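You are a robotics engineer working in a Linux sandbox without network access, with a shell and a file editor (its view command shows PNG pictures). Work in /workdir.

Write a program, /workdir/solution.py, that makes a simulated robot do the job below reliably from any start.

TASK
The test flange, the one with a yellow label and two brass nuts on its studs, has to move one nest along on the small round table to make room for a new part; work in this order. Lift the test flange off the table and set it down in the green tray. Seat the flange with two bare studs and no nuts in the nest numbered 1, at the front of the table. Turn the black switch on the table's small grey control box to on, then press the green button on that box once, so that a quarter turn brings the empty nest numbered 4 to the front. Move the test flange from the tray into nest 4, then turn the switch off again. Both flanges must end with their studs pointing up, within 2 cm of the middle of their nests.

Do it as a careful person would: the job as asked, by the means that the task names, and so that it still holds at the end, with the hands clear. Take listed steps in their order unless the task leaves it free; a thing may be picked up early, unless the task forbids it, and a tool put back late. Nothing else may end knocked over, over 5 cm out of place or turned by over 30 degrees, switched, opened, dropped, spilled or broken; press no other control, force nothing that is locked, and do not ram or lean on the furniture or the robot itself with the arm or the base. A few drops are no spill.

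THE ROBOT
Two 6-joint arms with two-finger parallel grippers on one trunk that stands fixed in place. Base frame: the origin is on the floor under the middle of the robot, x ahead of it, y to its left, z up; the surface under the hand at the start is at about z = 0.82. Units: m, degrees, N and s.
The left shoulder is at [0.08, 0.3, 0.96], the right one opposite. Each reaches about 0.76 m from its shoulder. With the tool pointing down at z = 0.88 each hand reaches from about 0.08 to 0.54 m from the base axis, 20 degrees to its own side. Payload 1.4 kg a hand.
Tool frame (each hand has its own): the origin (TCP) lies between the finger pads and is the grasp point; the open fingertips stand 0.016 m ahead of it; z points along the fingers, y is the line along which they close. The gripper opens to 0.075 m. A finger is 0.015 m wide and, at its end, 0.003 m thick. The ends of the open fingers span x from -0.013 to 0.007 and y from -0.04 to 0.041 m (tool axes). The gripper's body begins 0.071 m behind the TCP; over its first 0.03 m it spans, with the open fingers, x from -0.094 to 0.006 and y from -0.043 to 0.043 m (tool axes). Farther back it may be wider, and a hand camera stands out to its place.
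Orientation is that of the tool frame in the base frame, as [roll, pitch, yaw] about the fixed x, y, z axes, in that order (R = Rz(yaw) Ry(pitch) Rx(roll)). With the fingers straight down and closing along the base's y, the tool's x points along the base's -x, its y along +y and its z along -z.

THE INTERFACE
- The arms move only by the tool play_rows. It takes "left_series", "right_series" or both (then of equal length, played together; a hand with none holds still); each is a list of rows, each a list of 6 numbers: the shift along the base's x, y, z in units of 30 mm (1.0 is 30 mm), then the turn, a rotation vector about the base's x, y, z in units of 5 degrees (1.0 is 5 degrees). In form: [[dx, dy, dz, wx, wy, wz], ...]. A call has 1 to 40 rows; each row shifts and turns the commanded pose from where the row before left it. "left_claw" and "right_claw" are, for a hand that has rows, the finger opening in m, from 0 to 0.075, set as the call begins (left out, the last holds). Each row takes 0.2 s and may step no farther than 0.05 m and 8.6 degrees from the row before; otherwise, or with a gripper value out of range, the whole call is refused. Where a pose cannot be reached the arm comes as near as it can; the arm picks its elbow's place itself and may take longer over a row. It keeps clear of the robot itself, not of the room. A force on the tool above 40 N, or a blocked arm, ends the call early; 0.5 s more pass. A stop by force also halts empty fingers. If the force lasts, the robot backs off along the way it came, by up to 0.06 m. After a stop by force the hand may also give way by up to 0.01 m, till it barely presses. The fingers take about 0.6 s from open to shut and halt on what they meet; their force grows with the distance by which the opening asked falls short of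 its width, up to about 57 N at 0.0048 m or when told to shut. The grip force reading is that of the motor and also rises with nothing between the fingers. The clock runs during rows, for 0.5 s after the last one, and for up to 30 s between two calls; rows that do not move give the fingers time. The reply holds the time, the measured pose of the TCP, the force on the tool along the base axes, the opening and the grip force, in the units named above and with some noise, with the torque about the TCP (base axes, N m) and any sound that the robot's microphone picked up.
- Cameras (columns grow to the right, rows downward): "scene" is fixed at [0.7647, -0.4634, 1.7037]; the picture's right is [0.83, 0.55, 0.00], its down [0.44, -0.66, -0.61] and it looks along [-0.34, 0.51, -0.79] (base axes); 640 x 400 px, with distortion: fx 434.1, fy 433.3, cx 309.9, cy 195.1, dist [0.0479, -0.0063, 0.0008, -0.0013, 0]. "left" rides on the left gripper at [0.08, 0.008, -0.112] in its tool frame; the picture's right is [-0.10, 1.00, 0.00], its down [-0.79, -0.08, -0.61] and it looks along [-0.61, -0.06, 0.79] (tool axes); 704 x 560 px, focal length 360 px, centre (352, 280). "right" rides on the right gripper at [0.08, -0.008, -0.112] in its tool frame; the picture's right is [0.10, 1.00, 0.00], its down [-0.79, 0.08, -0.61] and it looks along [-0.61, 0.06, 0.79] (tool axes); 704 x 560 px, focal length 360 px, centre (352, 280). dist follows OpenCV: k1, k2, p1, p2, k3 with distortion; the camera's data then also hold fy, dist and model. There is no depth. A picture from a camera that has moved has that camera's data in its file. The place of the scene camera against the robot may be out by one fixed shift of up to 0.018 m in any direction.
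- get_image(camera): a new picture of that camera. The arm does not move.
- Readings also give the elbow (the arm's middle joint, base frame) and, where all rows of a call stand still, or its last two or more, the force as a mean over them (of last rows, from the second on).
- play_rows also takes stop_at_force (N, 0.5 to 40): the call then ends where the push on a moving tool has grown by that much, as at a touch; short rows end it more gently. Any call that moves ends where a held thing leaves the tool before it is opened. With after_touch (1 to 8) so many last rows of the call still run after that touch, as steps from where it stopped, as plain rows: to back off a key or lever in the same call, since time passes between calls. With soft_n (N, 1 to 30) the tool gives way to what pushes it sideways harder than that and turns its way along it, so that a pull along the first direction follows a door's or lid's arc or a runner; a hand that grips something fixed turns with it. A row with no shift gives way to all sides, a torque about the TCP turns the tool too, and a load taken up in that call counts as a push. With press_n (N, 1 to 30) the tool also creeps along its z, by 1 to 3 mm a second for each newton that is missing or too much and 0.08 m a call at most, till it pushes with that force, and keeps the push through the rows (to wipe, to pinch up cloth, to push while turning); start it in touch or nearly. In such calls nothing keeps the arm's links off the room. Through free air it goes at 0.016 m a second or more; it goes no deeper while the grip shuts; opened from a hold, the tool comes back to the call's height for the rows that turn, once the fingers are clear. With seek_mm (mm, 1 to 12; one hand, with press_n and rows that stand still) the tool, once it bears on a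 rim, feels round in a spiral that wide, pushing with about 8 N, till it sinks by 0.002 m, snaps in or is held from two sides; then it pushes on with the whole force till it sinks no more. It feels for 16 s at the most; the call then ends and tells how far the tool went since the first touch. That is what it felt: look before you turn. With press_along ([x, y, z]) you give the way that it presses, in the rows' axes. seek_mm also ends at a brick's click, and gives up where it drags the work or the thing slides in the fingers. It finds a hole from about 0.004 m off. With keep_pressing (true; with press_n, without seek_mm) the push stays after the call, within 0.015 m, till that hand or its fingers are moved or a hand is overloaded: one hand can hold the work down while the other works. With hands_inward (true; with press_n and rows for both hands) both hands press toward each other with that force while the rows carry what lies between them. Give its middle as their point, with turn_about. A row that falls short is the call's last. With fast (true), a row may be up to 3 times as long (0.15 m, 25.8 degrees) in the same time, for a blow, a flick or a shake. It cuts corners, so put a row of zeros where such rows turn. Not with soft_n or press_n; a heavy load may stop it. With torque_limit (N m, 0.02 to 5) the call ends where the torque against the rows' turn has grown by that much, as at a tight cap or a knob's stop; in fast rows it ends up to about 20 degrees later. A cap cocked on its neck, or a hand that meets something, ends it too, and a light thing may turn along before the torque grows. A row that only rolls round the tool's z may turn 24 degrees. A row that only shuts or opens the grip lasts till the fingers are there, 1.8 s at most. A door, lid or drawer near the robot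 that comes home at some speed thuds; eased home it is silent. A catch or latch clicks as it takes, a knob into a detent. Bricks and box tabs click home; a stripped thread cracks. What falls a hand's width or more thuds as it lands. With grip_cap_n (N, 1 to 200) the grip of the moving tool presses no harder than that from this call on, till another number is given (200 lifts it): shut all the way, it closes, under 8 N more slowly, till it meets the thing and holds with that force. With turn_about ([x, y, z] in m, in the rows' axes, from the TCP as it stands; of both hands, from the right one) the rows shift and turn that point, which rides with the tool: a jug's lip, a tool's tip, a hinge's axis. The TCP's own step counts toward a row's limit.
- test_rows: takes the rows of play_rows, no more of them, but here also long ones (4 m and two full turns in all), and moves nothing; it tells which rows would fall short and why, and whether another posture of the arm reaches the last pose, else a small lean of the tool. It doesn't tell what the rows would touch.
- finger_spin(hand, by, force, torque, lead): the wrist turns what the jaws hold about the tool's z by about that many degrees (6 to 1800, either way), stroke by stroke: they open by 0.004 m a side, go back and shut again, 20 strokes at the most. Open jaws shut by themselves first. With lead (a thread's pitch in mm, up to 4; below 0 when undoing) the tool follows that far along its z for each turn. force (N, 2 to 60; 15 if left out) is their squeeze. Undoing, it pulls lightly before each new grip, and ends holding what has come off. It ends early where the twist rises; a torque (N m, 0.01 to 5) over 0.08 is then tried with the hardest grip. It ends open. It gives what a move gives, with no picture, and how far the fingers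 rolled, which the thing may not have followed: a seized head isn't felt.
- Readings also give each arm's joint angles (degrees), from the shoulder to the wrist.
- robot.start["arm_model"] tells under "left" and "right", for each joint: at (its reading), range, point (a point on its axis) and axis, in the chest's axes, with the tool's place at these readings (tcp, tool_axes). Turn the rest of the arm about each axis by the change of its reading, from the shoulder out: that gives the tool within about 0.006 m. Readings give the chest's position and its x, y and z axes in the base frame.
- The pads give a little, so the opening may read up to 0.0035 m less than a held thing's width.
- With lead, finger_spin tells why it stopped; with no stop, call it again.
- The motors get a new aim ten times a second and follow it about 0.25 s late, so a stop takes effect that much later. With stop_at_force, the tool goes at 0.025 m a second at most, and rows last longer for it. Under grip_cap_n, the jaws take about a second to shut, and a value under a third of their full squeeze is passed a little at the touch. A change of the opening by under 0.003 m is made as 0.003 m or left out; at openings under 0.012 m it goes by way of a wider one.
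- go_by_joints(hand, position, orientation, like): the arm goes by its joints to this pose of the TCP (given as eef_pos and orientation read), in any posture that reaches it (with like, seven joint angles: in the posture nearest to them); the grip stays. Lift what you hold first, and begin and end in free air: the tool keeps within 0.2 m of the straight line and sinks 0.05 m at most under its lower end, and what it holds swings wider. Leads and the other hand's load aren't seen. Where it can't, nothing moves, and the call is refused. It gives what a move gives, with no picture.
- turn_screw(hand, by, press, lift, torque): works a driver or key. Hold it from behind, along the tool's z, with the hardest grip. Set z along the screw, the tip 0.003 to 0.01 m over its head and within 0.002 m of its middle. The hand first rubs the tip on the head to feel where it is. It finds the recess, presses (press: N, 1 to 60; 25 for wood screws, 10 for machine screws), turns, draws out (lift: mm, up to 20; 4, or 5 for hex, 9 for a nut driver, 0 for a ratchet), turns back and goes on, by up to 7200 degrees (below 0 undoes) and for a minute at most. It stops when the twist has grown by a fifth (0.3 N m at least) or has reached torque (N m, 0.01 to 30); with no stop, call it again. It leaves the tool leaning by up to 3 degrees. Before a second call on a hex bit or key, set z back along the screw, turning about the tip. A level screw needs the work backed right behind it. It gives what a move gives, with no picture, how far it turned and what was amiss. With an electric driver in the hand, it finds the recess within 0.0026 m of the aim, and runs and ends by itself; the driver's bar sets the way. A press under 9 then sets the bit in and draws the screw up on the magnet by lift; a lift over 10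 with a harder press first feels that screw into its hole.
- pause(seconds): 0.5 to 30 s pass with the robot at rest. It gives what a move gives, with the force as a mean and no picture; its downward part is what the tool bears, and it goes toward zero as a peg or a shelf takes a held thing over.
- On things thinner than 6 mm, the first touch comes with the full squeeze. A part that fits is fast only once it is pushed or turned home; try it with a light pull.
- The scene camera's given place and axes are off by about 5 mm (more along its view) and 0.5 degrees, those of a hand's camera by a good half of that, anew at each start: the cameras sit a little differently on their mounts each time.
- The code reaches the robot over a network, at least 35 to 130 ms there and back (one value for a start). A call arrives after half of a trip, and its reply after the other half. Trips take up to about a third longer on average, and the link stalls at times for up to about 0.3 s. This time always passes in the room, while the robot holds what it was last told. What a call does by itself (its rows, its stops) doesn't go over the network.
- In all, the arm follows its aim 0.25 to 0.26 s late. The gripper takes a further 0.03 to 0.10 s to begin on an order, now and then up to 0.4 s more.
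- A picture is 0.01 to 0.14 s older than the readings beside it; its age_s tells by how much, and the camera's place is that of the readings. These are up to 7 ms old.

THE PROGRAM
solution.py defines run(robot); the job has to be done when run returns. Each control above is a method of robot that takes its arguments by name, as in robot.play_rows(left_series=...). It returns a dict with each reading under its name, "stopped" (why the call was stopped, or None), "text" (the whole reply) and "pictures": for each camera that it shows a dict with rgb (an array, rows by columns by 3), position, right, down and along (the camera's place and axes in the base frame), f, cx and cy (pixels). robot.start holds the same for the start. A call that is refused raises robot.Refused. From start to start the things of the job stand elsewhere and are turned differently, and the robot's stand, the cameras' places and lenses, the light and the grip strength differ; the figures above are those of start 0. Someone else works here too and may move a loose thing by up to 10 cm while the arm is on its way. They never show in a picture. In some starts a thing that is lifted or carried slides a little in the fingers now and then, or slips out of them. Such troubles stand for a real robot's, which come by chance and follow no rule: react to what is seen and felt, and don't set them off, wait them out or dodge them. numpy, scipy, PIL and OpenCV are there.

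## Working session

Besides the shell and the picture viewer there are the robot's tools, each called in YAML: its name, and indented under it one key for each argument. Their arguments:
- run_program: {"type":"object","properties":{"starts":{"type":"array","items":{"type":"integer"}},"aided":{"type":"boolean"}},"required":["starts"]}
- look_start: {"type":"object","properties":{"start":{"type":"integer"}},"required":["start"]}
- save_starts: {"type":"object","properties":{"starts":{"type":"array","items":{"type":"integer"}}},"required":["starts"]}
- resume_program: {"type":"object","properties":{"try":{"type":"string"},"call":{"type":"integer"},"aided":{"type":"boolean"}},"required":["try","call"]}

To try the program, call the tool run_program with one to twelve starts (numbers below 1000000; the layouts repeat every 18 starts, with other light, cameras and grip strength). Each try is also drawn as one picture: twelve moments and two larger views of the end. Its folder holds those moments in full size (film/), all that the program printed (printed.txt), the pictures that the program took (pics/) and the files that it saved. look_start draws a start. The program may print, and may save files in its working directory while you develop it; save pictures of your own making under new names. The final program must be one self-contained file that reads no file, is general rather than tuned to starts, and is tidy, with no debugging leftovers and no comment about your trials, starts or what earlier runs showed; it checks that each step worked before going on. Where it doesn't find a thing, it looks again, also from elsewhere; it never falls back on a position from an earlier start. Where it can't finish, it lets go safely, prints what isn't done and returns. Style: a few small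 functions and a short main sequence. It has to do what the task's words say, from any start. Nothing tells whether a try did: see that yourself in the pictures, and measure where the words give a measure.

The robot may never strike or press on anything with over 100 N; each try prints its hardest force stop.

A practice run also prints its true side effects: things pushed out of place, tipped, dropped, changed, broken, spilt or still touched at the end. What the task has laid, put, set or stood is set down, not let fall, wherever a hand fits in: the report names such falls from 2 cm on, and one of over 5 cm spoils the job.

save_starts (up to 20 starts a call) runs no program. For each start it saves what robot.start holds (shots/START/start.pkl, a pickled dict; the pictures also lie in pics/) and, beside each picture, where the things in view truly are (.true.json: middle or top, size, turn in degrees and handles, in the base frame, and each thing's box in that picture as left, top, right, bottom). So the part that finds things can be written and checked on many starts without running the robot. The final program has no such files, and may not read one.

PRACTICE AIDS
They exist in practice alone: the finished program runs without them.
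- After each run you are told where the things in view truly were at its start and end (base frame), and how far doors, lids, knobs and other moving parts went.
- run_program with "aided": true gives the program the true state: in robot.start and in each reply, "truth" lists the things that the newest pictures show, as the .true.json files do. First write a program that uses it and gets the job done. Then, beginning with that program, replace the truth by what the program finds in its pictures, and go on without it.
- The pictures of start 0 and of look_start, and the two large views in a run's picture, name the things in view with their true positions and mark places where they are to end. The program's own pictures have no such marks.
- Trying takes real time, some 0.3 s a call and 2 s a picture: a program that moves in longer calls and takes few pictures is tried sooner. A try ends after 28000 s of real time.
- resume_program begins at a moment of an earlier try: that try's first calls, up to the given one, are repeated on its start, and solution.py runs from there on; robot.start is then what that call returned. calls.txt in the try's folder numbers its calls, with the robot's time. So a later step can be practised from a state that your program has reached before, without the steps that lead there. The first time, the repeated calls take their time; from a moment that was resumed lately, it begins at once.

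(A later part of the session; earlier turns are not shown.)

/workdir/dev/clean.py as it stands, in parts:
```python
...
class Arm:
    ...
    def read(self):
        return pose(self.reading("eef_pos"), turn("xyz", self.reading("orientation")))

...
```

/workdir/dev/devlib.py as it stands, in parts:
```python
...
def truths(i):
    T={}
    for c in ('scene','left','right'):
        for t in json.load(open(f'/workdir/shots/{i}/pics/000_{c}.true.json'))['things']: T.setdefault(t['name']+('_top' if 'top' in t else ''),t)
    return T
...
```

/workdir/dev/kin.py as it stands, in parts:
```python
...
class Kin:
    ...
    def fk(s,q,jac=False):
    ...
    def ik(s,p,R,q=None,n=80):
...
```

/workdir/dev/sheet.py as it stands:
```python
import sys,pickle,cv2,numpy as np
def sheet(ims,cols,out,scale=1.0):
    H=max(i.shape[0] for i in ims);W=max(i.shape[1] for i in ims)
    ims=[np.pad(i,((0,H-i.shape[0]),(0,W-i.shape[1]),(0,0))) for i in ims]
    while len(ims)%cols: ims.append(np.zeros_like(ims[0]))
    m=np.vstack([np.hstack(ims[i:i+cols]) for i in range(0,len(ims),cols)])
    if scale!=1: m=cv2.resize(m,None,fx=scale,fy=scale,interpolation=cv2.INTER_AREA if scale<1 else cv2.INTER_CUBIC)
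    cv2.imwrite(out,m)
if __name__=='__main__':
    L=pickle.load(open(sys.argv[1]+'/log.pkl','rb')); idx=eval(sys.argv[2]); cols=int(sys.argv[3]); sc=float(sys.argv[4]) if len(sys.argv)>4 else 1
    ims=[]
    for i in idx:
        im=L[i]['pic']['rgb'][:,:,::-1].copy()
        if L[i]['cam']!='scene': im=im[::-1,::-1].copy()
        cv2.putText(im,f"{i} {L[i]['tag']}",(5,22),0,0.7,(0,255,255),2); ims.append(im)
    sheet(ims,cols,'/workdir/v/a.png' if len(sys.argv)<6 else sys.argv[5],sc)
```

```bash
cd /workdir/dev && cat > j1.py <<'EOF'
import pickle,numpy as np,sys
from kin import *
np.set_printoptions(suppress=True,linewidth=220,formatter={'float':lambda x:f"{x:6.2f}"})
L,F=pickle.load(open(f'/workdir/runs/{sys.argv[1]}/log.pkl','rb'))
hand=sys.argv[2]; K=Kin(L[0][2],hand); keep=[0,1,3,4,5,6]; qp=K.q0
for f in F:
    if f[0]!='play' or f[2]!=hand: continue
    _,i,_,aim,target,bias,load=f; r=L[i][2]
    q=np.radians(r[hand+'_joint angles'])[keep]; p,R,J,P=K.fk(q,True)
    Rr=Rot.from_euler('xyz',r[hand+'_orientation'],degrees=True).as_matrix(); pr=np.array(r[hand+'_eef_pos'])
    qc,_=K.ik(aim[:3,3]+p-pr,aim[:3,:3]@Rr.T@R,q)
    Fz=np.array(r[hand+'_ft_force']); M=np.array(r[hand+'_wrist_torque']); tau=J.T@np.r_[Fz,M]
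    print(f"{i:3d} {L[i][3][:14]:14s} dq",np.degrees(q-qp),"off",np.degrees(qc-q),'tau',tau,'L' if load else ' ',np.round((p-pr)*1000,1)); qp=q
print(L[5][2]['text'])
EOF
python3 j1.py 005_start1 right
```

```text
  3 move<travel<si dq [ 25.16   2.57 -33.36   0.96  -0.44   0.41] off [  0.04   0.45   0.01  -0.66   0.14  -0.11] tau [  0.06   0.84   2.08   1.85  -0.06   0.03]   [  0.30  -0.30  -0.00]
 25 move<travel<pa dq [-31.90 -42.60  48.30  -0.70  -2.20  -6.40] off [ -0.41  -0.37   0.42  -0.07  -0.48  -0.28] tau [  0.07  -0.43  -1.62  -1.12  -0.07  -0.03]   [  0.10   0.20   0.20]
 28 move<travel<pi dq [ 23.80  21.90  25.10 -78.60  -3.40   2.30] off [  0.13   0.76   0.15  -0.29  -0.36  -0.06] tau [ -0.28  -0.61  -0.53  -0.20   0.10  -0.00]   [  0.20   0.10  -0.40]
 30 move<travel<pi dq [  0.70   0.10   0.00   0.90   0.00  -0.10] off [  0.11   0.52  -0.43  -0.28  -0.28   0.09] tau [ -0.02   0.05   1.07   0.54  -0.03  -0.02]   [ -0.10  -0.10  -0.40]
 31 move<pick_up<t dq [  0.00   7.70   2.80 -10.80   0.00   0.00] off [  0.14   0.81   0.41  -1.01  -0.24   0.12] tau [  0.20  -0.96  -0.73  -0.33  -0.09   0.03]   [ -0.30  -0.00  -0.70]
 32 settle<pick_up dq [  0.10   1.00   0.40  -1.30  -0.30   0.10] off [  0.16   0.60   0.31  -0.70  -0.30   0.14] tau [ -0.29  -1.21  -0.26  -0.15   0.04  -0.05]   [  0.30   0.20   0.10]
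 33 settle<pick_up dq [ -0.10   0.10   0.00  -0.10   0.00   0.00] off [  0.19   0.30   0.23  -0.31  -0.33   0.16] tau [ -0.07  -0.68  -0.32  -0.15   0.04  -0.03]   [  0.50  -0.40  -0.10]
 34 settle<pick_up dq [  0.10  -0.10   0.10   0.10   0.00   0.00] off [  0.14   0.04   0.15   0.02  -0.36   0.20] tau [  0.16  -0.23  -0.89  -0.42  -0.02  -0.03]   [ -0.10  -0.50  -0.40]
 35 settle<pick_up dq [  0.10   0.00  -0.10   0.10   0.00   0.00] off [  0.11  -0.23   0.07   0.27  -0.26   0.27] tau [ -0.28   0.58   0.29   0.14   0.13  -0.05]   [  0.20   0.30   0.20]
 36 settle<pick_up dq [ -0.10   0.00   0.00   0.30   0.00   0.00] off [  0.11  -0.46   0.06  -0.00  -0.26   0.33] tau [ -0.31   0.46  -0.13  -0.05   0.18  -0.04]   [  0.40   0.00   0.10]
 37 fingers<pick_u dq [  0.00   0.00   0.10  -0.20   0.00   0.20] off [  0.14  -0.47  -0.04   0.31  -0.35   0.10] tau [ -0.45  -0.52  -0.98  -0.49   0.22  -0.10]   [ -0.10   0.40  -0.10]
 38 move<pick_up<t dq [ -0.10 -15.40 -11.50  27.80  -0.10  -0.30] off [  0.17  -1.25  -1.09  -2.43  -0.30   0.60] tau [  0.06   2.39   2.21   0.87   0.08  -0.00] L [ -0.30   0.30  -0.10]
 39 move<travel<se dq [  6.00  60.50 -93.80  31.90   5.30   3.40] off [  0.27  -0.77  -0.98  -2.34  -0.00   0.66] tau [ -0.66   1.23   0.51  -0.05   0.18  -0.16] L [  0.30  -0.60  -0.20]
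 41 move<set_down< dq [  0.50  -7.00  25.30 -25.80   0.00   0.90] off [  0.29  -0.89  -0.41  -3.54   0.07   0.97] tau [ -0.56   0.18  -0.68  -0.59   0.22  -0.14] L [  0.30  -0.10  -0.50]
 42 settle<set_dow dq [  0.30   0.00   0.80  -1.10   0.60   0.70] off [  0.32  -0.78  -0.84  -3.35  -0.09   0.77] tau [ -0.64   1.17   1.02   0.57   0.20  -0.13] L [  0.00  -0.20  -0.60]
 43 move<set_down< dq [ -0.10  -0.10   0.90  -1.20  -0.20  -0.40] off [  0.15  -0.50  -0.84  -2.79  -0.29   0.65] tau [  0.46   0.49  -0.48  -0.47  -0.05  -0.01] L [ -0.30   0.30  -0.40]
 44 move<set_down< dq [ -0.10   0.10   0.20  -0.40   0.00  -0.10] off [  0.20   0.67  -0.12  -0.18   0.04   0.36] tau [  0.51  -1.44  -1.66  -0.90  -0.05   0.03]   [  0.20  -0.50  -0.30]
 45 fingers<let_go dq [  0.10   0.00   0.00   0.00   0.00   0.00] off [  0.17   0.68  -0.11  -0.20   0.02   0.35] tau [  0.34   0.23   0.07  -0.01  -0.09   0.01]   [ -0.10   0.40  -0.40]
 46 move<let_go<se dq [  0.00  -0.30  -6.40   8.30   0.00   0.00] off [  0.12  -0.76  -0.90   0.33  -0.03   0.35] tau [ -0.52   1.48   0.80   0.24   0.12  -0.03]   [  0.20  -0.00   0.60]
 48 move<travel<pi dq [ -0.40   6.30 -22.60  22.00  -2.40  -1.40] off [ -0.16   1.24  -1.03   0.79  -0.31  -0.21] tau [  1.04  -1.15  -0.81  -0.40  -0.22   0.14]   [ -0.30   0.00  -0.60]
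 50 move<travel<pi dq [ -0.40  -0.40   3.50  -2.00  -0.50   0.10] off [ -0.14  -0.42  -0.11  -0.29  -0.30   0.01] tau [  0.34  -0.46  -0.89  -0.88  -0.00   0.03]   [ -0.10  -0.10  -0.50]
 51 move<pick_up<t dq [ -0.10  -1.10  12.50 -11.50   0.00   0.00] off [ -0.07  -0.81   0.52  -0.54  -0.22  -0.01] tau [  0.39  -1.29  -2.30  -1.89  -0.03  -0.00]   [  0.80  -0.40  -0.30]
 52 settle<pick_up dq [ -0.10  -0.50   0.70  -0.50  -0.40  -0.30] off [ -0.03  -1.27   0.64  -0.73  -0.10   0.20] tau [  0.01   0.62  -0.36  -0.64   0.05  -0.01]   [  0.30  -0.30  -0.20]
 53 settle<pick_up dq [  0.00  -0.50   0.20  -0.10  -0.10   0.20] off [  0.09  -1.21   0.37  -0.56   0.15   0.27] tau [ -0.28   1.08   0.55   0.13   0.12  -0.01]   [ -0.30   0.40  -0.00]
 54 fingers<pick_u dq [  0.00  -0.40   0.70  -1.00   0.00   0.00] off [  0.05  -0.83  -0.34   0.37   0.03   0.23] tau [  0.05  -0.11  -1.51  -1.50   0.05   0.05]   [ -0.00   0.30   0.50]
 55 move<pick_up<t dq [  0.00   0.50 -10.50  10.20   0.00   0.10] off [  0.10   0.16  -2.84  -1.00  -0.09   0.39] tau [  0.31   2.48   2.56   1.84  -0.07  -0.03] L [  0.00   0.20   0.20]
 56 move<travel<se dq [  0.20   1.90  -4.20   3.30   2.70   0.10] off [  0.34   0.17  -2.09  -2.19  -0.09   0.79] tau [  0.18   1.93   2.31   1.95  -0.02  -0.11] L [  0.50   0.10   0.20]
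 58 move<set_down< dq [  1.90  -4.90  22.60 -24.10   5.90   3.60] off [  0.31  -0.89  -0.70  -3.46   0.22   0.74] tau [  0.01   0.96   0.21  -0.01  -0.03  -0.15] L [  0.40  -0.30  -0.30]
 59 settle<set_dow dq [  0.50   0.00   0.40  -0.90   0.60   0.10] off [  0.17  -0.70  -1.27  -3.26  -0.12   0.85] tau [ -0.26   2.21   2.92   1.91   0.13  -0.22] L [  0.20   0.50   0.30]
 60 move<set_down< dq [ -0.20   0.00   0.60  -0.70  -0.20   0.00] off [  0.04  -0.63  -0.36  -3.39  -0.24   0.63] tau [  0.01  -0.04  -0.32  -0.16   0.05  -0.11] L [ -0.30  -0.00  -0.60]
 61 move<set_down< dq [  0.00   0.00   0.80  -1.20   0.10   0.00] off [  0.00   0.63  -0.23   0.06  -0.24   0.14] tau [  0.11  -1.15  -0.77  -0.35  -0.03   0.01]   [  0.10  -0.30  -0.30]
 62 fingers<let_go dq [  0.00   0.00   0.00  -0.10   0.00   0.00] off [ -0.00   0.65  -0.29   0.10  -0.24   0.14] tau [ -0.01  -1.42  -1.23  -0.64   0.02   0.01]   [  0.40  -0.20   0.10]
 63 move<let_go<se dq [  0.00  -0.10  -6.20   8.10   0.00   0.00] off [  0.05  -0.69  -1.55   0.89  -0.15   0.17] tau [  0.76   1.78   1.01   0.32  -0.22   0.02]   [  0.10   0.10  -0.40]
 65 move<travel<pi dq [ -0.20   5.30 -20.20  16.70  -1.10   0.00] off [ -0.08   1.56  -0.77   0.71   0.08   0.30] tau [  0.50  -1.07  -0.89  -0.57  -0.10   0.03]   [ -0.10   0.10  -0.20]
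 67 move<travel<pi dq [ -1.50  -0.10   3.50  -0.90  -6.50  -4.50] off [ -0.04   0.21  -1.08   0.36  -0.10  -0.25] tau [  0.30   1.93   3.09   2.89  -0.09   0.13]   [ -0.10   0.40  -0.10]
 68 move<pick_up<t dq [  0.00   5.40  -1.80  -3.90   0.00   0.00] off [ -0.03   1.93  -2.95   0.71  -0.09  -0.25] tau [  0.17   0.30   0.77   0.86  -0.03   0.10]   [  0.10   0.40   0.50]
 69 settle<pick_up dq [  0.00   3.00  -5.50   1.70   0.00  -0.40] off [ -0.12   1.53  -1.79   0.56  -0.33  -0.11] tau [  0.32  -0.65  -1.13  -1.19  -0.08   0.09]   [  0.20   0.10   0.20]
 70 settle<pick_up dq [  0.00  -0.10   1.70  -0.70   0.00   0.00] off [ -0.16   0.64  -1.00   0.37  -0.54   0.00] tau [ -0.36  -0.36  -0.79  -0.88   0.13  -0.03]   [  0.00   0.50  -0.20]
 71 settle<pick_up dq [ -0.20  -0.10   0.40  -0.30  -0.70   0.00] off [ -0.10  -0.39  -0.21   0.19  -0.05   0.13] tau [ -0.08  -0.02  -0.36  -0.49   0.05  -0.02]   [  0.40  -0.50   0.50]
 72 settle<pick_up dq [  0.10  -0.50   1.00  -0.40   0.30   0.00] off [ -0.05  -0.73  -0.85   0.76   0.15   0.19] tau [  0.19   1.92   1.39   0.72  -0.06  -0.04]   [ -0.10   0.30   0.30]
 73 settle<pick_up dq [  0.00  -0.70   0.10   0.50   0.10   0.00] off [ -0.00  -0.15  -1.92   0.94   0.25   0.24] tau [  0.03   0.57  -0.63  -1.20   0.01  -0.05]   [  0.00   0.40  -0.20]
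 74 fingers<pick_u dq [  0.00  -0.30   0.50  -0.10   0.20   0.10] off [ -0.03   0.33  -2.68   1.23   0.02   0.23] tau [ -0.01  -0.06  -0.56  -0.74   0.00  -0.03]   [  0.10   0.10  -0.90]
 75 move<pick_up<t dq [  0.00  -3.30  -0.20   4.80   0.20   0.00] off [  0.02  -1.20  -3.45  -1.08  -0.65   0.44] tau [ -0.46   2.15   0.19  -1.08   0.24  -0.16] L [ -0.00   0.30  -0.70]
 76 move<travel<se dq [ -0.40  -1.50   2.50  -1.40  -0.40   0.20] off [ -0.13  -1.18  -2.40  -1.91  -0.54   0.62] tau [  0.02   1.18  -0.34  -1.13   0.13  -0.14] L [  0.10  -0.20  -0.00]
 78 move<set_down< dq [  0.40   2.90  -2.50   0.40   2.60   3.00] off [  0.17   0.66  -2.79  -2.39   0.23   0.82] tau [ -0.12   2.31   3.32   3.15   0.05  -0.16] L [ -0.30   0.70  -0.40]
 79 settle<set_dow dq [  0.10   2.20  -2.60  -0.40   0.70   0.30] off [  0.23   0.39  -2.76  -1.88   0.11   0.96] tau [ -0.31   0.28  -0.79  -1.28   0.05  -0.09] L [  0.00   0.60  -0.10]
 80 move<set_down< dq [ -0.10  -1.60   4.60  -3.90  -0.10   0.00] off [  0.07  -0.31  -2.29  -0.24  -0.42   0.56] tau [ -0.26   1.17   0.71   0.27   0.18  -0.16] L [  0.60  -0.00  -0.20]
 81 move<set_down< dq [  0.00  -0.80   1.60  -0.30   0.10  -0.20] off [  0.08   0.98  -1.32   1.11  -0.18   0.32] tau [  0.12   0.68   1.84   1.95   0.00  -0.02]   [  0.20  -0.30  -0.70]
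 82 fingers<let_go dq [  0.00  -0.10   0.10  -0.10   0.00  -0.10] off [  0.12   1.20  -1.78   1.44  -0.26   0.40] tau [  0.28   0.21   0.25   0.20  -0.10   0.01]   [  0.00   0.50  -0.20]
 83 move<let_go<se dq [  0.00  -2.70  -1.70   6.50  -0.20   0.20] off [  0.10  -0.27  -2.13   1.18  -0.09   0.20] tau [  0.20   0.98   0.43  -0.02  -0.00  -0.01]   [  0.10   0.40  -0.60]
 85 move<travel<pa dq [-30.70 -76.20  75.10  30.80  -2.40  -7.00] off [  0.11  -0.05  -0.02   0.50  -0.38  -0.03] tau [ -0.13  -0.34  -1.32  -0.99   0.06   0.01]   [ -0.10  -0.30  -0.70]
 86 move<travel<lo dq [ 15.10  54.50 -53.30  -6.20   2.30   6.10] off [  0.36   0.86  -1.09   0.32   0.23   0.21] tau [ -0.63   0.25   0.70   0.68   0.17  -0.06]   [  0.20   0.10   0.40]
 88 move<travel<ho dq [ -5.00  -0.40  15.40 -28.30 -31.10 -29.10] off [ -0.09   0.80   0.62  -1.01  -0.47   0.03] tau [  0.02  -1.21  -0.92  -0.32  -0.08   0.05]   [  0.30  -0.10  -0.50]
 90 move<set_switc dq [  0.10   2.70   5.80  -8.60   0.10   0.00] off [  0.10   0.87   0.27  -0.82   0.02   0.30] tau [ -1.19  -1.12  -1.99  -1.23   0.40  -0.13]   [  0.20   0.20  -0.20]
 91 settle<set_swi dq [  0.10   0.80   0.70  -1.10   0.00   0.40] off [  0.03   0.96  -0.17  -0.55   0.04   0.13] tau [ -0.24  -0.91  -0.06   0.27  -0.13   0.01]   [  0.20  -0.60  -0.30]
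 92 settle<set_swi dq [ -0.10   0.10   0.00   0.10   0.00  -0.10] off [  0.08   0.91  -0.48  -0.42   0.09   0.11] tau [ -0.01  -0.24   0.68   0.64  -0.16   0.10]   [ -0.00  -0.50  -0.70]
 93 settle<set_swi dq [  0.00   0.00  -0.10  -0.20   0.00   0.10] off [  0.18   0.88  -0.83  -0.01   0.16   0.07] tau [  0.02   0.07   0.78   0.60  -0.11   0.05]   [  0.30   0.10  -0.10]
 94 settle<set_swi dq [  0.10   0.00   0.00   0.00   0.00   0.00] off [  0.16   0.88  -1.22   0.45   0.16  -0.08] tau [ -0.00   0.50   1.23   0.82  -0.12   0.07]   [  0.20   0.10  -0.20]
 95 settle<set_swi dq [ -0.10   0.00  -0.20   0.20   0.00   0.00] off [  0.19   0.86  -1.34   0.64   0.19  -0.18] tau [  0.39   0.59   1.48   1.02  -0.26   0.17]   [  0.20  -0.50  -0.40]
 96 fingers<set_sw dq [  0.20   0.00  -0.20   0.60   0.10  -0.10] off [  0.07   0.81  -1.05   0.05   0.12  -0.02] tau [  0.10  -0.03   0.95   0.71  -0.23   0.07]   [ -0.30   0.20  -0.50]
 97 move<set_switc dq [ 16.90  19.20 -39.40  40.00  77.90  85.30] off [  0.30   2.36  -3.69   1.98   1.14   2.95] tau [ -1.31   0.02   1.21   1.52   0.35  -0.70]   [  0.10   0.00   0.10]
 98 fingers<set_sw dq [  0.00   0.00   0.00   0.10   0.00   2.30] off [  0.32   2.29  -3.52   1.80   1.08   0.59] tau [ -1.29   1.39   2.08   1.88   0.26  -0.42]   [ -0.10   0.20  -0.20]
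 99 move<set_switc dq [  0.20  -0.70  -5.40   8.30   0.20   0.70] off [  0.31  -0.44  -1.84   0.79   0.92   0.15] tau [ -0.15   1.12   0.81   0.37  -0.21  -0.06]   [  0.10   0.00   0.00]
100 move<travel<lo dq [-12.00 -22.00  23.10 -11.00 -46.60 -59.20] off [ -0.04   1.06  -0.62   0.24  -0.26  -0.10] tau [  0.13  -0.07   0.20   0.27  -0.04   0.03]   [ -0.00   0.10   0.30]
102 move<travel<ho dq [ -5.20  11.80 -12.80   0.30  -3.30  -5.60] off [  0.11   0.52   0.30  -0.71  -0.32  -0.24] tau [ -0.07  -1.98  -2.45  -1.93   0.03  -0.01]   [  0.40  -0.10  -0.50]
104 move<press_but dq [  0.10  -0.40  11.30 -10.30   0.00   0.00] off [  0.22  -0.43   0.47  -0.77  -0.25  -0.09] tau [ -0.23  -1.57  -3.35  -2.95   0.07  -0.03]   [  0.30   0.20   0.30]
105 settle<press_b dq [  0.10  -0.20   0.90  -0.70  -0.20  -0.20] off [  0.28  -0.67   0.15  -0.84  -0.41  -0.07] tau [  0.15   1.33   1.74   1.26   0.03   0.03]   [ -0.10  -0.10  -0.20]
106 settle<press_b dq [  0.00   0.00  -0.10  -0.20  -0.10   0.00] off [  0.34  -0.83  -0.17  -0.71  -0.35  -0.06] tau [ -0.49   0.86   0.72   0.36   0.18  -0.03]   [  0.20  -0.40  -0.30]
107 settle<press_b dq [  0.20  -0.20   0.00  -0.20   0.00   0.00] off [  0.28  -0.86  -0.55  -0.35  -0.31  -0.00] tau [ -0.23   0.34  -0.22  -0.43   0.07  -0.00]   [  0.30   0.50   0.60]
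108 settle<press_b dq [ -0.10   0.00  -0.70   0.40   0.00   0.00] off [  0.26  -0.90  -0.16  -0.35  -0.23   0.07] tau [ -0.36   0.04  -0.99  -1.18   0.11  -0.02]   [  0.00  -0.30   0.10]
109 settle<press_b dq [  0.00  -0.30   0.70  -0.40   0.00   0.00] off [  0.26  -0.71  -0.23  -0.12  -0.13   0.17] tau [ -0.06  -1.24  -2.42  -2.08   0.05  -0.00]   [ -0.20  -0.00  -0.40]
110 move<press_but dq [ -0.10   0.00   1.10  -0.60   0.10   0.10] off [  0.11   0.38  -0.49  -0.03  -0.05  -0.05] tau [ -0.16  -0.30  -0.12   0.03   0.04  -0.01]   [  0.20   0.10   0.10]
111 move<press_but dq [  0.00   0.20   0.70  -0.30  -0.10   0.00] off [  0.15   2.12   1.07   1.90   0.10   0.05] tau [  0.34  -2.86  -1.76  -0.47  -0.08   0.01] L [  0.30   0.70   0.10]
112 move<press_but dq [ -0.10   0.30 -12.60  11.10   0.10  -0.10] off [  0.15   0.89  -0.70   0.16  -0.03   0.05] tau [ -0.48  -1.57  -2.23  -1.87   0.11  -0.03]   [  0.40  -0.50   0.30]
115 move<travel<pa dq [-10.50 -65.00  64.70   7.30   0.30  -0.80] off [  0.27  -0.58   0.38   0.11  -0.16   0.14] tau [  0.27  -0.28  -1.03  -0.76  -0.16   0.06]   [  0.20   0.20   0.00]
138 move<travel<lo dq [ 15.00  53.00 -51.20  -7.20   2.70   6.40] off [  0.29   1.24  -1.53   0.58   0.23   0.21] tau [ -0.42   1.27   2.50   2.11   0.14  -0.08]   [ -0.00  -0.10   0.20]
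141 move<travel<pa dq [-15.10 -53.30  51.40   6.90  -2.70  -6.30] off [  0.44  -0.23   0.17   0.45  -0.03   0.09] tau [  0.18  -0.36  -1.21  -0.81  -0.11   0.06]   [  0.10   0.20  -0.20]
time_s: 20.9
left_eef_pos: [0.6847, 0.0788, 0.9576]
left_orientation: [-177.8, 52.2, 164.8]
left_ft_force: [-7.5, 3.0, -0.5]
left_mean force: [-0.52, 0.44, -0.37]
left_wrist_torque: [-0.04, -0.09, -0.09]
left_opening: 0.04
left_finger_force: 0.1
left_joint angles: [19.6, 62.5, 0.0, 27.9, 37.4, 91.3, 2.7]
left_elbow: [0.2989, 0.215, 1.0818]
right_eef_pos: [0.4906, -0.0989, 1.023]
right_orientation: [179.8, 29.9, -155.1]
right_ft_force: [-3.8, -2.0, -2.1]
right_mean force: [-4.27, -2.46, -2.59]
right_wrist_torque: [0.06, 0.04, -0.02]
right_opening: 0.0751
right_finger_force: 0.0
right_joint angles: [25.0, 29.4, 0.0, 59.9, 60.9, 89.9, 0.1]
right_elbow: [0.1948, -0.2369, 1.1898]
left joints allow a turn about the tool's z of: [120.0, -110.0]
chest position: [0.0001, 0.0001, 0.9598]
chest axes: [[1.0, 0.0, 0.0], [0.0, 1.0, 0.0], [0.0, 0.0, 1.0]]
```

```bash
cd /workdir/dev && python3 - <<'EOF'
import pickle,numpy as np
L,F=pickle.load(open('/workdir/runs/005_start1/log.pkl','rb'))
for i,(n,kw,r,who) in enumerate(L):
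    if n=='get_image':
        t=r.get('truth')
        print(i,who[:20],[{k:v for k,v in x.items() if k not in('box','size')} for x in t if 'flange' in x['name']])
print(L[84][2]['truth'])
print([ (i,'truth' in r) for i,(n,kw,r,who) in enumerate(L[:12])])
EOF
```

```text
2 sight_table<find_tab [{'name': 'studded test flange', 'centre': [0.688, 0.03, 0.905], 'yaw': -90.0, 'tilt': 0, 'foot_top_z': [0.888, 0.922]}, {'name': 'bare studded flange', 'centre': [0.465, -0.113, 0.837], 'yaw': -90.0, 'tilt': 0, 'foot_top_z': [0.82, 0.854]}, {'name': 'steel flange', 'centre': [0.815, -0.1, 0.891], 'yaw': 0.0, 'tilt': 0, 'foot_top_z': [0.888, 0.894]}]
4 sight_table<find_tab [{'name': 'studded test flange', 'centre': [0.688, 0.03, 0.905], 'yaw': -90.0, 'tilt': 0, 'foot_top_z': [0.888, 0.922]}, {'name': 'bare studded flange', 'centre': [0.465, -0.113, 0.837], 'yaw': -90.0, 'tilt': 0, 'foot_top_z': [0.82, 0.854]}, {'name': 'steel flange', 'centre': [0.815, -0.1, 0.891], 'yaw': 0.0, 'tilt': 0, 'foot_top_z': [0.888, 0.894]}]
6 look_for<pick_up<tra [{'name': 'studded test flange', 'centre': [0.688, 0.03, 0.905], 'yaw': -90.0, 'tilt': 0, 'foot_top_z': [0.888, 0.922]}, {'name': 'bare studded flange', 'centre': [0.465, -0.113, 0.837], 'yaw': -90.0, 'tilt': 0, 'foot_top_z': [0.82, 0.854]}, {'name': 'steel flange', 'centre': [0.815, -0.1, 0.891], 'yaw': 0.0, 'tilt': 0, 'foot_top_z': [0.888, 0.894]}, {'name': 'blackened flange', 'centre': [0.943, 0.025, 0.891], 'yaw': 90.0, 'tilt': 0, 'foot_top_z': [0.888, 0.894]}, {'name': 'rusty flange', 'centre': [0.858, 0.328, 0.827], 'yaw': -93.0, 'tilt': 0, 'foot_top_z': [0.824, 0.83]}, {'name': 'steel flange', 'centre': [0.945, 0.328, 0.827], 'yaw': -87.0, 'tilt': 0, 'foot_top_z': [0.824, 0.83]}]
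17 set_down<transfer<<m [{'name': 'studded test flange', 'centre': [0.459, 0.162, 0.928], 'yaw': -92.0, 'tilt': 1, 'foot_top_z': [0.909, 0.946]}, {'name': 'bare studded flange', 'centre': [0.465, -0.113, 0.837], 'yaw': -90.0, 'tilt': 0, 'foot_top_z': [0.82, 0.854]}, {'name': 'steel flange', 'centre': [0.815, -0.1, 0.891], 'yaw': 0.0, 'tilt': 0, 'foot_top_z': [0.888, 0.894]}, {'name': 'rusty flange', 'centre': [0.858, 0.328, 0.827], 'yaw': -93.0, 'tilt': 0, 'foot_top_z': [0.824, 0.83]}]
23 look_for<transfer<<m [{'name': 'studded test flange', 'centre': [0.468, 0.17, 0.841], 'yaw': -100.0, 'tilt': 0, 'foot_top_z': [0.824, 0.858]}, {'name': 'bare studded flange', 'centre': [0.465, -0.113, 0.837], 'yaw': -90.0, 'tilt': 0, 'foot_top_z': [0.82, 0.854]}, {'name': 'steel flange', 'centre': [0.815, -0.1, 0.891], 'yaw': 0.0, 'tilt': 0, 'foot_top_z': [0.888, 0.894]}, {'name': 'rusty flange', 'centre': [0.858, 0.328, 0.827], 'yaw': -93.0, 'tilt': 0, 'foot_top_z': [0.824, 0.83]}]
26 views<find<look_for [{'name': 'studded test flange', 'centre': [0.468, 0.17, 0.841], 'yaw': -100.0, 'tilt': 0, 'foot_top_z': [0.824, 0.858]}, {'name': 'bare studded flange', 'centre': [0.465, -0.113, 0.837], 'yaw': -90.0, 'tilt': 0, 'foot_top_z': [0.82, 0.854]}]
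29 look_for<pick_up<tra [{'name': 'studded test flange', 'centre': [0.468, 0.17, 0.841], 'yaw': -100.0, 'tilt': 0, 'foot_top_z': [0.824, 0.858]}, {'name': 'bare studded flange', 'centre': [0.465, -0.113, 0.837], 'yaw': -90.0, 'tilt': 0, 'foot_top_z': [0.82, 0.854]}, {'name': 'steel flange', 'centre': [0.815, -0.1, 0.891], 'yaw': 0.0, 'tilt': 0, 'foot_top_z': [0.888, 0.894]}]
40 set_down<transfer<<m [{'name': 'studded test flange', 'centre': [0.468, 0.17, 0.841], 'yaw': -100.0, 'tilt': 0, 'foot_top_z': [0.824, 0.858]}, {'name': 'bare studded flange', 'centre': [0.675, 0.014, 0.94], 'yaw': -86.0, 'tilt': 5, 'foot_top_z': [0.918, 0.962]}, {'name': 'steel flange', 'centre': [0.815, -0.1, 0.891], 'yaw': 0.0, 'tilt': 0, 'foot_top_z': [0.888, 0.894]}, {'name': 'blackened flange', 'centre': [0.943, 0.025, 0.891], 'yaw': 90.0, 'tilt': 0, 'foot_top_z': [0.888, 0.894]}]
47 look_for<transfer<<m [{'name': 'studded test flange', 'centre': [0.468, 0.17, 0.841], 'yaw': -100.0, 'tilt': 0, 'foot_top_z': [0.824, 0.858]}, {'name': 'bare studded flange', 'centre': [0.679, 0.025, 0.908], 'yaw': -86.0, 'tilt': 4, 'foot_top_z': [0.888, 0.928]}, {'name': 'steel flange', 'centre': [0.815, -0.1, 0.891], 'yaw': 0.0, 'tilt': 0, 'foot_top_z': [0.888, 0.894]}, {'name': 'blackened flange', 'centre': [0.943, 0.025, 0.891], 'yaw': 90.0, 'tilt': 0, 'foot_top_z': [0.888, 0.894]}, {'name': 'rusty flange', 'centre': [0.858, 0.328, 0.827], 'yaw': -93.0, 'tilt': 0, 'foot_top_z': [0.824, 0.83]}]
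49 look_for<pick_up<tra [{'name': 'studded test flange', 'centre': [0.468, 0.17, 0.841], 'yaw': -100.0, 'tilt': 0, 'foot_top_z': [0.824, 0.858]}, {'name': 'bare studded flange', 'centre': [0.679, 0.025, 0.908], 'yaw': -86.0, 'tilt': 4, 'foot_top_z': [0.888, 0.928]}, {'name': 'steel flange', 'centre': [0.815, -0.1, 0.891], 'yaw': 0.0, 'tilt': 0, 'foot_top_z': [0.888, 0.894]}, {'name': 'blackened flange', 'centre': [0.943, 0.025, 0.891], 'yaw': 90.0, 'tilt': 0, 'foot_top_z': [0.888, 0.894]}, {'name': 'rusty flange', 'centre': [0.858, 0.328, 0.827], 'yaw': -93.0, 'tilt': 0, 'foot_top_z': [0.824, 0.83]}]
57 set_down<transfer<<m [{'name': 'studded test flange', 'centre': [0.468, 0.17, 0.841], 'yaw': -100.0, 'tilt': 0, 'foot_top_z': [0.824, 0.858]}, {'name': 'bare studded flange', 'centre': [0.683, 0.017, 0.947], 'yaw': -88.0, 'tilt': 5, 'foot_top_z': [0.925, 0.969]}, {'name': 'steel flange', 'centre': [0.815, -0.1, 0.891], 'yaw': 0.0, 'tilt': 0, 'foot_top_z': [0.888, 0.894]}, {'name': 'blackened flange', 'centre': [0.943, 0.025, 0.891], 'yaw': 90.0, 'tilt': 0, 'foot_top_z': [0.888, 0.894]}]
64 look_for<transfer<<m [{'name': 'studded test flange', 'centre': [0.468, 0.17, 0.841], 'yaw': -100.0, 'tilt': 0, 'foot_top_z': [0.824, 0.858]}, {'name': 'bare studded flange', 'centre': [0.69, 0.031, 0.907], 'yaw': -91.0, 'tilt': 3, 'foot_top_z': [0.887, 0.927]}, {'name': 'steel flange', 'centre': [0.815, -0.1, 0.891], 'yaw': 0.0, 'tilt': 0, 'foot_top_z': [0.888, 0.894]}, {'name': 'blackened flange', 'centre': [0.943, 0.025, 0.891], 'yaw': 90.0, 'tilt': 0, 'foot_top_z': [0.888, 0.894]}, {'name': 'rusty flange', 'centre': [0.858, 0.328, 0.827], 'yaw': -93.0, 'tilt': 0, 'foot_top_z': [0.824, 0.83]}]
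66 look_for<pick_up<tra [{'name': 'studded test flange', 'centre': [0.468, 0.17, 0.841], 'yaw': -100.0, 'tilt': 0, 'foot_top_z': [0.824, 0.858]}, {'name': 'bare studded flange', 'centre': [0.69, 0.031, 0.907], 'yaw': -91.0, 'tilt': 3, 'foot_top_z': [0.887, 0.927]}, {'name': 'steel flange', 'centre': [0.815, -0.1, 0.891], 'yaw': 0.0, 'tilt': 0, 'foot_top_z': [0.888, 0.894]}, {'name': 'blackened flange', 'centre': [0.943, 0.025, 0.891], 'yaw': 90.0, 'tilt': 0, 'foot_top_z': [0.888, 0.894]}, {'name': 'rusty flange', 'centre': [0.858, 0.328, 0.827], 'yaw': -93.0, 'tilt': 0, 'foot_top_z': [0.824, 0.83]}]
77 set_down<transfer<<m [{'name': 'studded test flange', 'centre': [0.468, 0.17, 0.841], 'yaw': -100.0, 'tilt': 0, 'foot_top_z': [0.824, 0.858]}, {'name': 'bare studded flange', 'centre': [0.676, 0.022, 0.931], 'yaw': -87.0, 'tilt': 1, 'foot_top_z': [0.913, 0.95]}, {'name': 'steel flange', 'centre': [0.815, -0.1, 0.891], 'yaw': 0.0, 'tilt': 0, 'foot_top_z': [0.888, 0.894]}, {'name': 'blackened flange', 'centre': [0.943, 0.025, 0.891], 'yaw': 90.0, 'tilt': 0, 'foot_top_z': [0.888, 0.894]}, {'name': 'rusty flange', 'centre': [0.858, 0.328, 0.827], 'yaw': -93.0, 'tilt': 0, 'foot_top_z': [0.824, 0.83]}]
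84 look_for<transfer<<m [{'name': 'studded test flange', 'centre': [0.468, 0.17, 0.841], 'yaw': -100.0, 'tilt': 0, 'foot_top_z': [0.824, 0.858]}, {'name': 'bare studded flange', 'centre': [0.688, 0.021, 0.907], 'yaw': -91.0, 'tilt': 3, 'foot_top_z': [0.887, 0.927]}, {'name': 'steel flange', 'centre': [0.815, -0.1, 0.891], 'yaw': 0.0, 'tilt': 0, 'foot_top_z': [0.888, 0.894]}, {'name': 'blackened flange', 'centre': [0.943, 0.025, 0.891], 'yaw': 90.0, 'tilt': 0, 'foot_top_z': [0.888, 0.894]}]
87 look_at_box<set_swit [{'name': 'studded test flange', 'centre': [0.468, 0.17, 0.841], 'yaw': -100.0, 'tilt': 0, 'foot_top_z': [0.824, 0.858]}, {'name': 'bare studded flange', 'centre': [0.688, 0.021, 0.907], 'yaw': -91.0, 'tilt': 3, 'foot_top_z': [0.887, 0.927]}, {'name': 'steel flange', 'centre': [0.815, -0.1, 0.891], 'yaw': 0.0, 'tilt': 0, 'foot_top_z': [0.888, 0.894]}]
89 hover_at_box<set_swi [{'name': 'studded test flange', 'centre': [0.468, 0.17, 0.841], 'yaw': -100.0, 'tilt': 0, 'foot_top_z': [0.824, 0.858]}, {'name': 'bare studded flange', 'centre': [0.688, 0.021, 0.907], 'yaw': -91.0, 'tilt': 3, 'foot_top_z': [0.887, 0.927]}, {'name': 'steel flange', 'centre': [0.815, -0.1, 0.891], 'yaw': 0.0, 'tilt': 0, 'foot_top_z': [0.888, 0.894]}]
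101 look_at_box<set_swit [{'name': 'studded test flange', 'centre': [0.468, 0.17, 0.841], 'yaw': -100.0, 'tilt': 0, 'foot_top_z': [0.824, 0.858]}, {'name': 'bare studded flange', 'centre': [0.688, 0.021, 0.907], 'yaw': -91.0, 'tilt': 3, 'foot_top_z': [0.887, 0.927]}, {'name': 'steel flange', 'centre': [0.815, -0.1, 0.891], 'yaw': 0.0, 'tilt': 0, 'foot_top_z': [0.888, 0.894]}]
103 hover_at_box<press_b [{'name': 'studded test flange', 'centre': [0.468, 0.17, 0.841], 'yaw': -100.0, 'tilt': 0, 'foot_top_z': [0.824, 0.858]}, {'name': 'bare studded flange', 'centre': [0.688, 0.021, 0.907], 'yaw': -91.0, 'tilt': 3, 'foot_top_z': [0.887, 0.927]}, {'name': 'steel flange', 'centre': [0.815, -0.1, 0.891], 'yaw': 0.0, 'tilt': 0, 'foot_top_z': [0.888, 0.894]}]
114 quarters_turned<inde [{'name': 'studded test flange', 'centre': [0.468, 0.17, 0.841], 'yaw': -100.0, 'tilt': 0, 'foot_top_z': [0.824, 0.858]}, {'name': 'bare studded flange', 'centre': [0.818, -0.102, 0.907], 'yaw': -1.0, 'tilt': 3, 'foot_top_z': [0.887, 0.927]}]
117 look_for<pick_up<tra [{'name': 'studded test flange', 'centre': [0.468, 0.17, 0.841], 'yaw': -100.0, 'tilt': 0, 'foot_top_z': [0.824, 0.858]}, {'name': 'bare studded flange', 'centre': [0.818, -0.102, 0.907], 'yaw': -1.0, 'tilt': 3, 'foot_top_z': [0.887, 0.927]}, {'name': 'blackened flange', 'centre': [0.816, 0.153, 0.891], 'yaw': 180.0, 'tilt': 0, 'foot_top_z': [0.888, 0.894]}, {'name': 'rusty flange', 'centre': [0.858, 0.328, 0.827], 'yaw': -93.0, 'tilt': 0, 'foot_top_z': [0.824, 0.83]}]
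128 set_down<transfer<<m [{'name': 'studded test flange', 'centre': [0.673, 0.03, 0.947], 'yaw': -91.0, 'tilt': 1, 'foot_top_z': [0.929, 0.965]}, {'name': 'bare studded flange', 'centre': [0.818, -0.102, 0.907], 'yaw': -1.0, 'tilt': 3, 'foot_top_z': [0.887, 0.927]}, {'name': 'blackened flange', 'centre': [0.816, 0.153, 0.891], 'yaw': 180.0, 'tilt': 0, 'foot_top_z': [0.888, 0.894]}, {'name': 'steel flange', 'centre': [0.94, 0.024, 0.891], 'yaw': 90.0, 'tilt': 0, 'foot_top_z': [0.888, 0.894]}, {'name': 'rusty flange', 'centre': [0.858, 0.328, 0.827], 'yaw': -93.0, 'tilt': 0, 'foot_top_z': [0.824, 0.83]}, {'name': 'steel flange', 'centre': [0.945, 0.328, 0.827], 'yaw': -87.0, 'tilt': 0, 'foot_top_z': [0.824, 0.83]}]
136 look_for<transfer<<m [{'name': 'studded test flange', 'centre': [0.688, 0.025, 0.905], 'yaw': -91.0, 'tilt': 0, 'foot_top_z': [0.888, 0.922]}, {'name': 'bare studded flange', 'centre': [0.818, -0.102, 0.907], 'yaw': -1.0, 'tilt': 3, 'foot_top_z': [0.887, 0.927]}, {'name': 'blackened flange', 'centre': [0.816, 0.153, 0.891], 'yaw': 180.0, 'tilt': 0, 'foot_top_z': [0.888, 0.894]}, {'name': 'steel flange', 'centre': [0.94, 0.024, 0.891], 'yaw': 90.0, 'tilt': 0, 'foot_top_z': [0.888, 0.894]}, {'name': 'rusty flange', 'centre': [0.858, 0.328, 0.827], 'yaw': -93.0, 'tilt': 0, 'foot_top_z': [0.824, 0.83]}, {'name': 'steel flange', 'centre': [0.945, 0.328, 0.827], 'yaw': -87.0, 'tilt': 0, 'foot_top_z': [0.824, 0.83]}]
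139 look_at_box<set_swit [{'name': 'studded test flange', 'centre': [0.688, 0.025, 0.905], 'yaw': -91.0, 'tilt': 0, 'foot_top_z': [0.888, 0.922]}, {'name': 'bare studded flange', 'centre': [0.818, -0.102, 0.907], 'yaw': -1.0, 'tilt': 3, 'foot_top_z': [0.887, 0.927]}]
[{'name': 'studded test flange', 'centre': [0.468, 0.17, 0.841], 'size': [0.118, 0.071, 0.034], 'yaw': -100.0, 'tilt': 0, 'foot_top_z': [0.824, 0.858]}, {'name': 'green tray', 'top': [0.456, 0.172, 0.823], 'size': [0.244, 0.174], 'yaw': 39.0}, {'name': 'bare studded flange', 'centre': [0.688, 0.021, 0.907], 'size': [0.118, 0.071, 0.034], 'yaw': -91.0, 'tilt': 3, 'foot_top_z': [0.887, 0.927]}, {'name': 'round table nest one', 'top': [0.687, 0.025, 0.888], 'size': [0.128, 0.08], 'yaw': -90.0}, {'name': 'round table power switch', 'centre': [0.631, -0.198, 0.872], 'handles': [[0.631, -0.198, 0.878]], 'moves': 'turns', 'axis': [0.0, 0.0, -1.0], 'pivot': [0.631, -0.198, 0.86], 'now': 0.0, 'shut_open': [0.0, 90.0]}, {'name': 'round table index button', 'centre': [0.631, -0.259, 0.865], 'moves': 'slides', 'axis': [0.0, 0.0, -1.0], 'now': -0.0, 'shut_open': [0.0, 0.004]}, {'name': 'round table nest four', 'top': [0.815, 0.153, 0.888], 'size': [0.128, 0.08], 'yaw': -180.0}, {'name': 'small round table', 'centre': [0.815, 0.025, 0.882], 'moves': 'turns', 'axis': [0.0, 0.0, 1.0], 'pivot': [0.815, 0.025, 0.88], 'now': 0.0, 'shut_open': [0.0, 360.0]}, {'name': 'steel flange', 'centre': [0.815, -0.1, 0.891], 'size': [0.118, 0.071, 0.006], 'yaw': 0.0, 'tilt': 0, 'foot_top_z': [0.888, 0.894]}, {'name': 'brass nut', 'centre': [0.477, 0.216, 0.834], 'size': [0.02, 0.017, 0.008], 'yaw': -100.0, 'tilt': 0, 'foot_top_z': [0.83, 0.838]}, {'name': 'blackened flange', 'centre': [0.943, 0.025, 0.891], 'size': [0.118, 0.071, 0.006],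 'yaw': 90.0, 'tilt': 0, 'foot_top_z': [0.888, 0.894]}, {'name': 'green tray', 'centre': [0.456, 0.172, 0.84], 'size': [0.26, 0.19, 0.04], 'yaw': 39.0, 'tilt': 0, 'foot_top_z': [0.82, 0.86]}, {'name': 'brass nut', 'centre': [0.46, 0.125, 0.834], 'size': [0.02, 0.017, 0.008], 'yaw': -100.0, 'tilt': 0, 'foot_top_z': [0.83, 0.838]}, {'name': 'steel cup', 'centre': [0.71, -0.38, 0.845], 'size': [0.092, 0.09, 0.05], 'yaw': -90.0, 'tilt': 0, 'foot_top_z': [0.82, 0.87]}, {'name': 'scale power button', 'centre': [0.836, -0.372, 0.861], 'moves': 'slides', 'axis': [0.0, 0.0, -1.0], 'now': -0.0, 'shut_open': [0.0, 0.004]}, {'name': 'counting scale', 'centre': [0.907, -0.35, 0.838], 'size': [0.19, 0.225, 0.036], 'yaw': -90.0, 'tilt': 0, 'foot_top_z': [0.82, 0.856]}]
[(0, True), (1, True), (2, True), (3, True), (4, True), (5, True), (6, True), (7, True), (8, True), (9, True), (10, True), (11, True)]
```

```bash
cd /workdir/dev && python3 - <<'EOF'
exec(open('clean.py').read()); exec(open('devlib.py').read())
for i in range(18):
    T=truths(i); f=T['studded test flange']; n=T['round table nest one_top']; b=T.get('bare studded flange')
    print(i,np.round((np.array(f['centre'])-n['top'])*1000),f['yaw'],f['tilt'],f['foot_top_z'], n['top'], b and (b['centre'],b['yaw']), T['green tray']['centre'],T['green tray']['yaw'])
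L,F=pickle.load(open('/workdir/runs/005_start1/log.pkl','rb'))
for i in list(range(14,24))+list(range(36,48))+list(range(76,85)):
    r=L[i][2]; print(i,L[i][3][:16],[(x['centre'],x['yaw'],x['tilt'],x['foot_top_z']) for x in r['truth'] if x['name']==('studded test flange' if i<30 else 'bare studded flange')])
ims=[L[i][2]['pictures'][c]['rgb'][::-1,::-1,::-1].copy() for i,c in ((84,'right'),(114,'left'),(2,'left'),(66,'right'))]
sheet(ims,2,'/workdir/v/a.png',1.3)
EOF
```

```text
0 [-4. -1. 17.] -90.0 0 [0.888, 0.922] [0.587, -0.025, 0.888] ([0.391, -0.163, 0.837], -90.0) [0.403, 0.234, 0.84] -134.0
1 [ 1.  5. 17.] -90.0 0 [0.888, 0.922] [0.687, 0.025, 0.888] ([0.465, -0.113, 0.837], -90.0) [0.456, 0.172, 0.84] 40.0
2 [ 26. -37.  17.] -90.0 0 [0.888, 0.922] [0.637, 0.025, 0.888] ([0.462, -0.095, 0.837], -90.0) [0.426, 0.214, 0.84] -141.0
3 [ 26. -37.  17.] -90.0 0 [0.888, 0.922] [0.637, 0.025, 0.888] ([0.44, -0.068, 0.837], -90.0) [0.452, 0.187, 0.84] 137.0
4 [-26. -34.  17.] -90.0 0 [0.888, 0.922] [0.637, 0.025, 0.888] ([0.421, -0.114, 0.837], -90.0) [0.443, 0.335, 0.84] 9.0
5 [-3. -2. 17.] -90.0 0 [0.888, 0.922] [0.687, 0.025, 0.888] ([0.493, -0.066, 0.837], -90.0) [0.451, 0.16, 0.84] -94.0
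6 [ 0.  3. 17.] -90.0 0 [0.888, 0.922] [0.637, 0.025, 0.888] ([0.427, -0.115, 0.837], -90.0) [0.468, 0.335, 0.84] -72.0
7 [-1.  5. 17.] -90.0 0 [0.888, 0.922] [0.587, 0.025, 0.888] ([0.419, -0.074, 0.837], -90.0) [0.32, 0.159, 0.84] 110.0
8 [ 28. -37.  17.] -90.0 0 [0.888, 0.922] [0.587, 0.025, 0.888] ([0.365, -0.09, 0.837], -90.0) [0.419, 0.26, 0.84] 8.0
9 [ 1. -1. 17.] -90.0 0 [0.888, 0.922] [0.687, 0.025, 0.888] ([0.517, -0.118, 0.837], -90.0) [0.405, 0.199, 0.84] 140.0
10 [ 0. -6. 17.] -90.0 0 [0.888, 0.922] [0.637, 0.025, 0.888] ([0.445, -0.115, 0.837], -90.0) [0.403, 0.136, 0.84] 125.0
11 [-25. -34.  17.] -90.0 0 [0.888, 0.922] [0.687, -0.025, 0.888] ([0.509, -0.115, 0.837], -90.0) [0.408, 0.196, 0.84] -54.0
12 [-2. -3. 17.] -90.0 0 [0.888, 0.922] [0.687, 0.025, 0.888] ([0.468, -0.076, 0.837], -90.0) [0.426, 0.162, 0.84] -50.0
13 [ 0.  7. 17.] -90.0 0 [0.888, 0.922] [0.687, 0.025, 0.888] ([0.494, -0.105, 0.837], -90.0) [0.431, 0.334, 0.84] -64.0
14 [36. 43. 17.] -90.0 0 [0.888, 0.922] [0.687, 0.025, 0.888] ([0.497, -0.065, 0.837], -90.0) [0.425, 0.186, 0.84] -74.0
15 [-1. -3. 17.] -90.0 0 [0.888, 0.922] [0.637, -0.025, 0.888] ([0.433, -0.122, 0.837], -90.0) [0.465, 0.075, 0.84] 176.0
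16 [ 3. -2. 17.] -90.0 0 [0.888, 0.922] [0.587, 0.025, 0.888] ([0.421, -0.11, 0.837], -90.0) [0.334, 0.158, 0.84] 19.0
17 [ 29. -37.  17.] -90.0 0 [0.888, 0.922] [0.687, 0.025, 0.888] ([0.487, -0.074, 0.837], -90.0) [0.491, 0.188, 0.84] 65.0
14 fingers<pick_up< [([0.688, 0.029, 0.905], -90.0, 0, [0.888, 0.922])]
15 move<pick_up<tra [([0.677, 0.033, 0.921], -91.0, 3, [0.901, 0.941])]
16 move<travel<set_ [([0.459, 0.162, 0.928], -92.0, 1, [0.909, 0.947])]
17 set_down<transfe [([0.459, 0.162, 0.928], -92.0, 1, [0.909, 0.946])]
18 move<set_down<tr [([0.465, 0.171, 0.849], -100.0, 3, [0.828, 0.87])]
19 move<set_down<tr [([0.468, 0.171, 0.844], -100.0, 3, [0.824, 0.864])]
20 move<set_down<tr [([0.468, 0.171, 0.843], -100.0, 2, [0.824, 0.863])]
21 fingers<let_go<s [([0.468, 0.17, 0.841], -100.0, 0, [0.824, 0.858])]
22 move<let_go<set_ [([0.468, 0.17, 0.841], -100.0, 0, [0.824, 0.858])]
23 look_for<transfe [([0.468, 0.17, 0.841], -100.0, 0, [0.824, 0.858])]
36 settle<pick_up<t [([0.465, -0.113, 0.837], -90.0, 0, [0.82, 0.854])]
37 fingers<pick_up< [([0.465, -0.112, 0.837], -90.0, 0, [0.82, 0.854])]
38 move<pick_up<tra [([0.461, -0.113, 0.938], -89.0, 2, [0.919, 0.957])]
39 move<travel<set_ [([0.675, 0.014, 0.94], -86.0, 5, [0.918, 0.962])]
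40 set_down<transfe [([0.675, 0.014, 0.94], -86.0, 5, [0.918, 0.962])]
41 move<set_down<tr [([0.678, 0.022, 0.914], -86.0, 2, [0.895, 0.933])]
42 settle<set_down< [([0.677, 0.025, 0.912], -87.0, 2, [0.893, 0.932])]
43 move<set_down<tr [([0.677, 0.025, 0.91], -87.0, 3, [0.891, 0.93])]
44 move<set_down<tr [([0.677, 0.025, 0.91], -86.0, 2, [0.891, 0.929])]
45 fingers<let_go<s [([0.679, 0.025, 0.908], -86.0, 4, [0.888, 0.928])]
46 move<let_go<set_ [([0.679, 0.025, 0.908], -86.0, 4, [0.888, 0.928])]
47 look_for<transfe [([0.679, 0.025, 0.908], -86.0, 4, [0.888, 0.928])]
76 move<travel<set_ [([0.676, 0.022, 0.931], -87.0, 1, [0.913, 0.95])]
77 set_down<transfe [([0.676, 0.022, 0.931], -87.0, 1, [0.913, 0.95])]
78 move<set_down<tr [([0.683, 0.019, 0.917], -90.0, 1, [0.9, 0.935])]
79 settle<set_down< [([0.69, 0.021, 0.911], -91.0, 0, [0.893, 0.928])]
80 move<set_down<tr [([0.691, 0.022, 0.908], -91.0, 1, [0.891, 0.926])]
81 move<set_down<tr [([0.689, 0.021, 0.908], -91.0, 1, [0.891, 0.926])]
82 fingers<let_go<s [([0.688, 0.021, 0.907], -91.0, 3, [0.887, 0.927])]
83 move<let_go<set_ [([0.688, 0.021, 0.907], -91.0, 3, [0.887, 0.927])]
84 look_for<transfe [([0.688, 0.021, 0.907], -91.0, 3, [0.887, 0.927])]
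```

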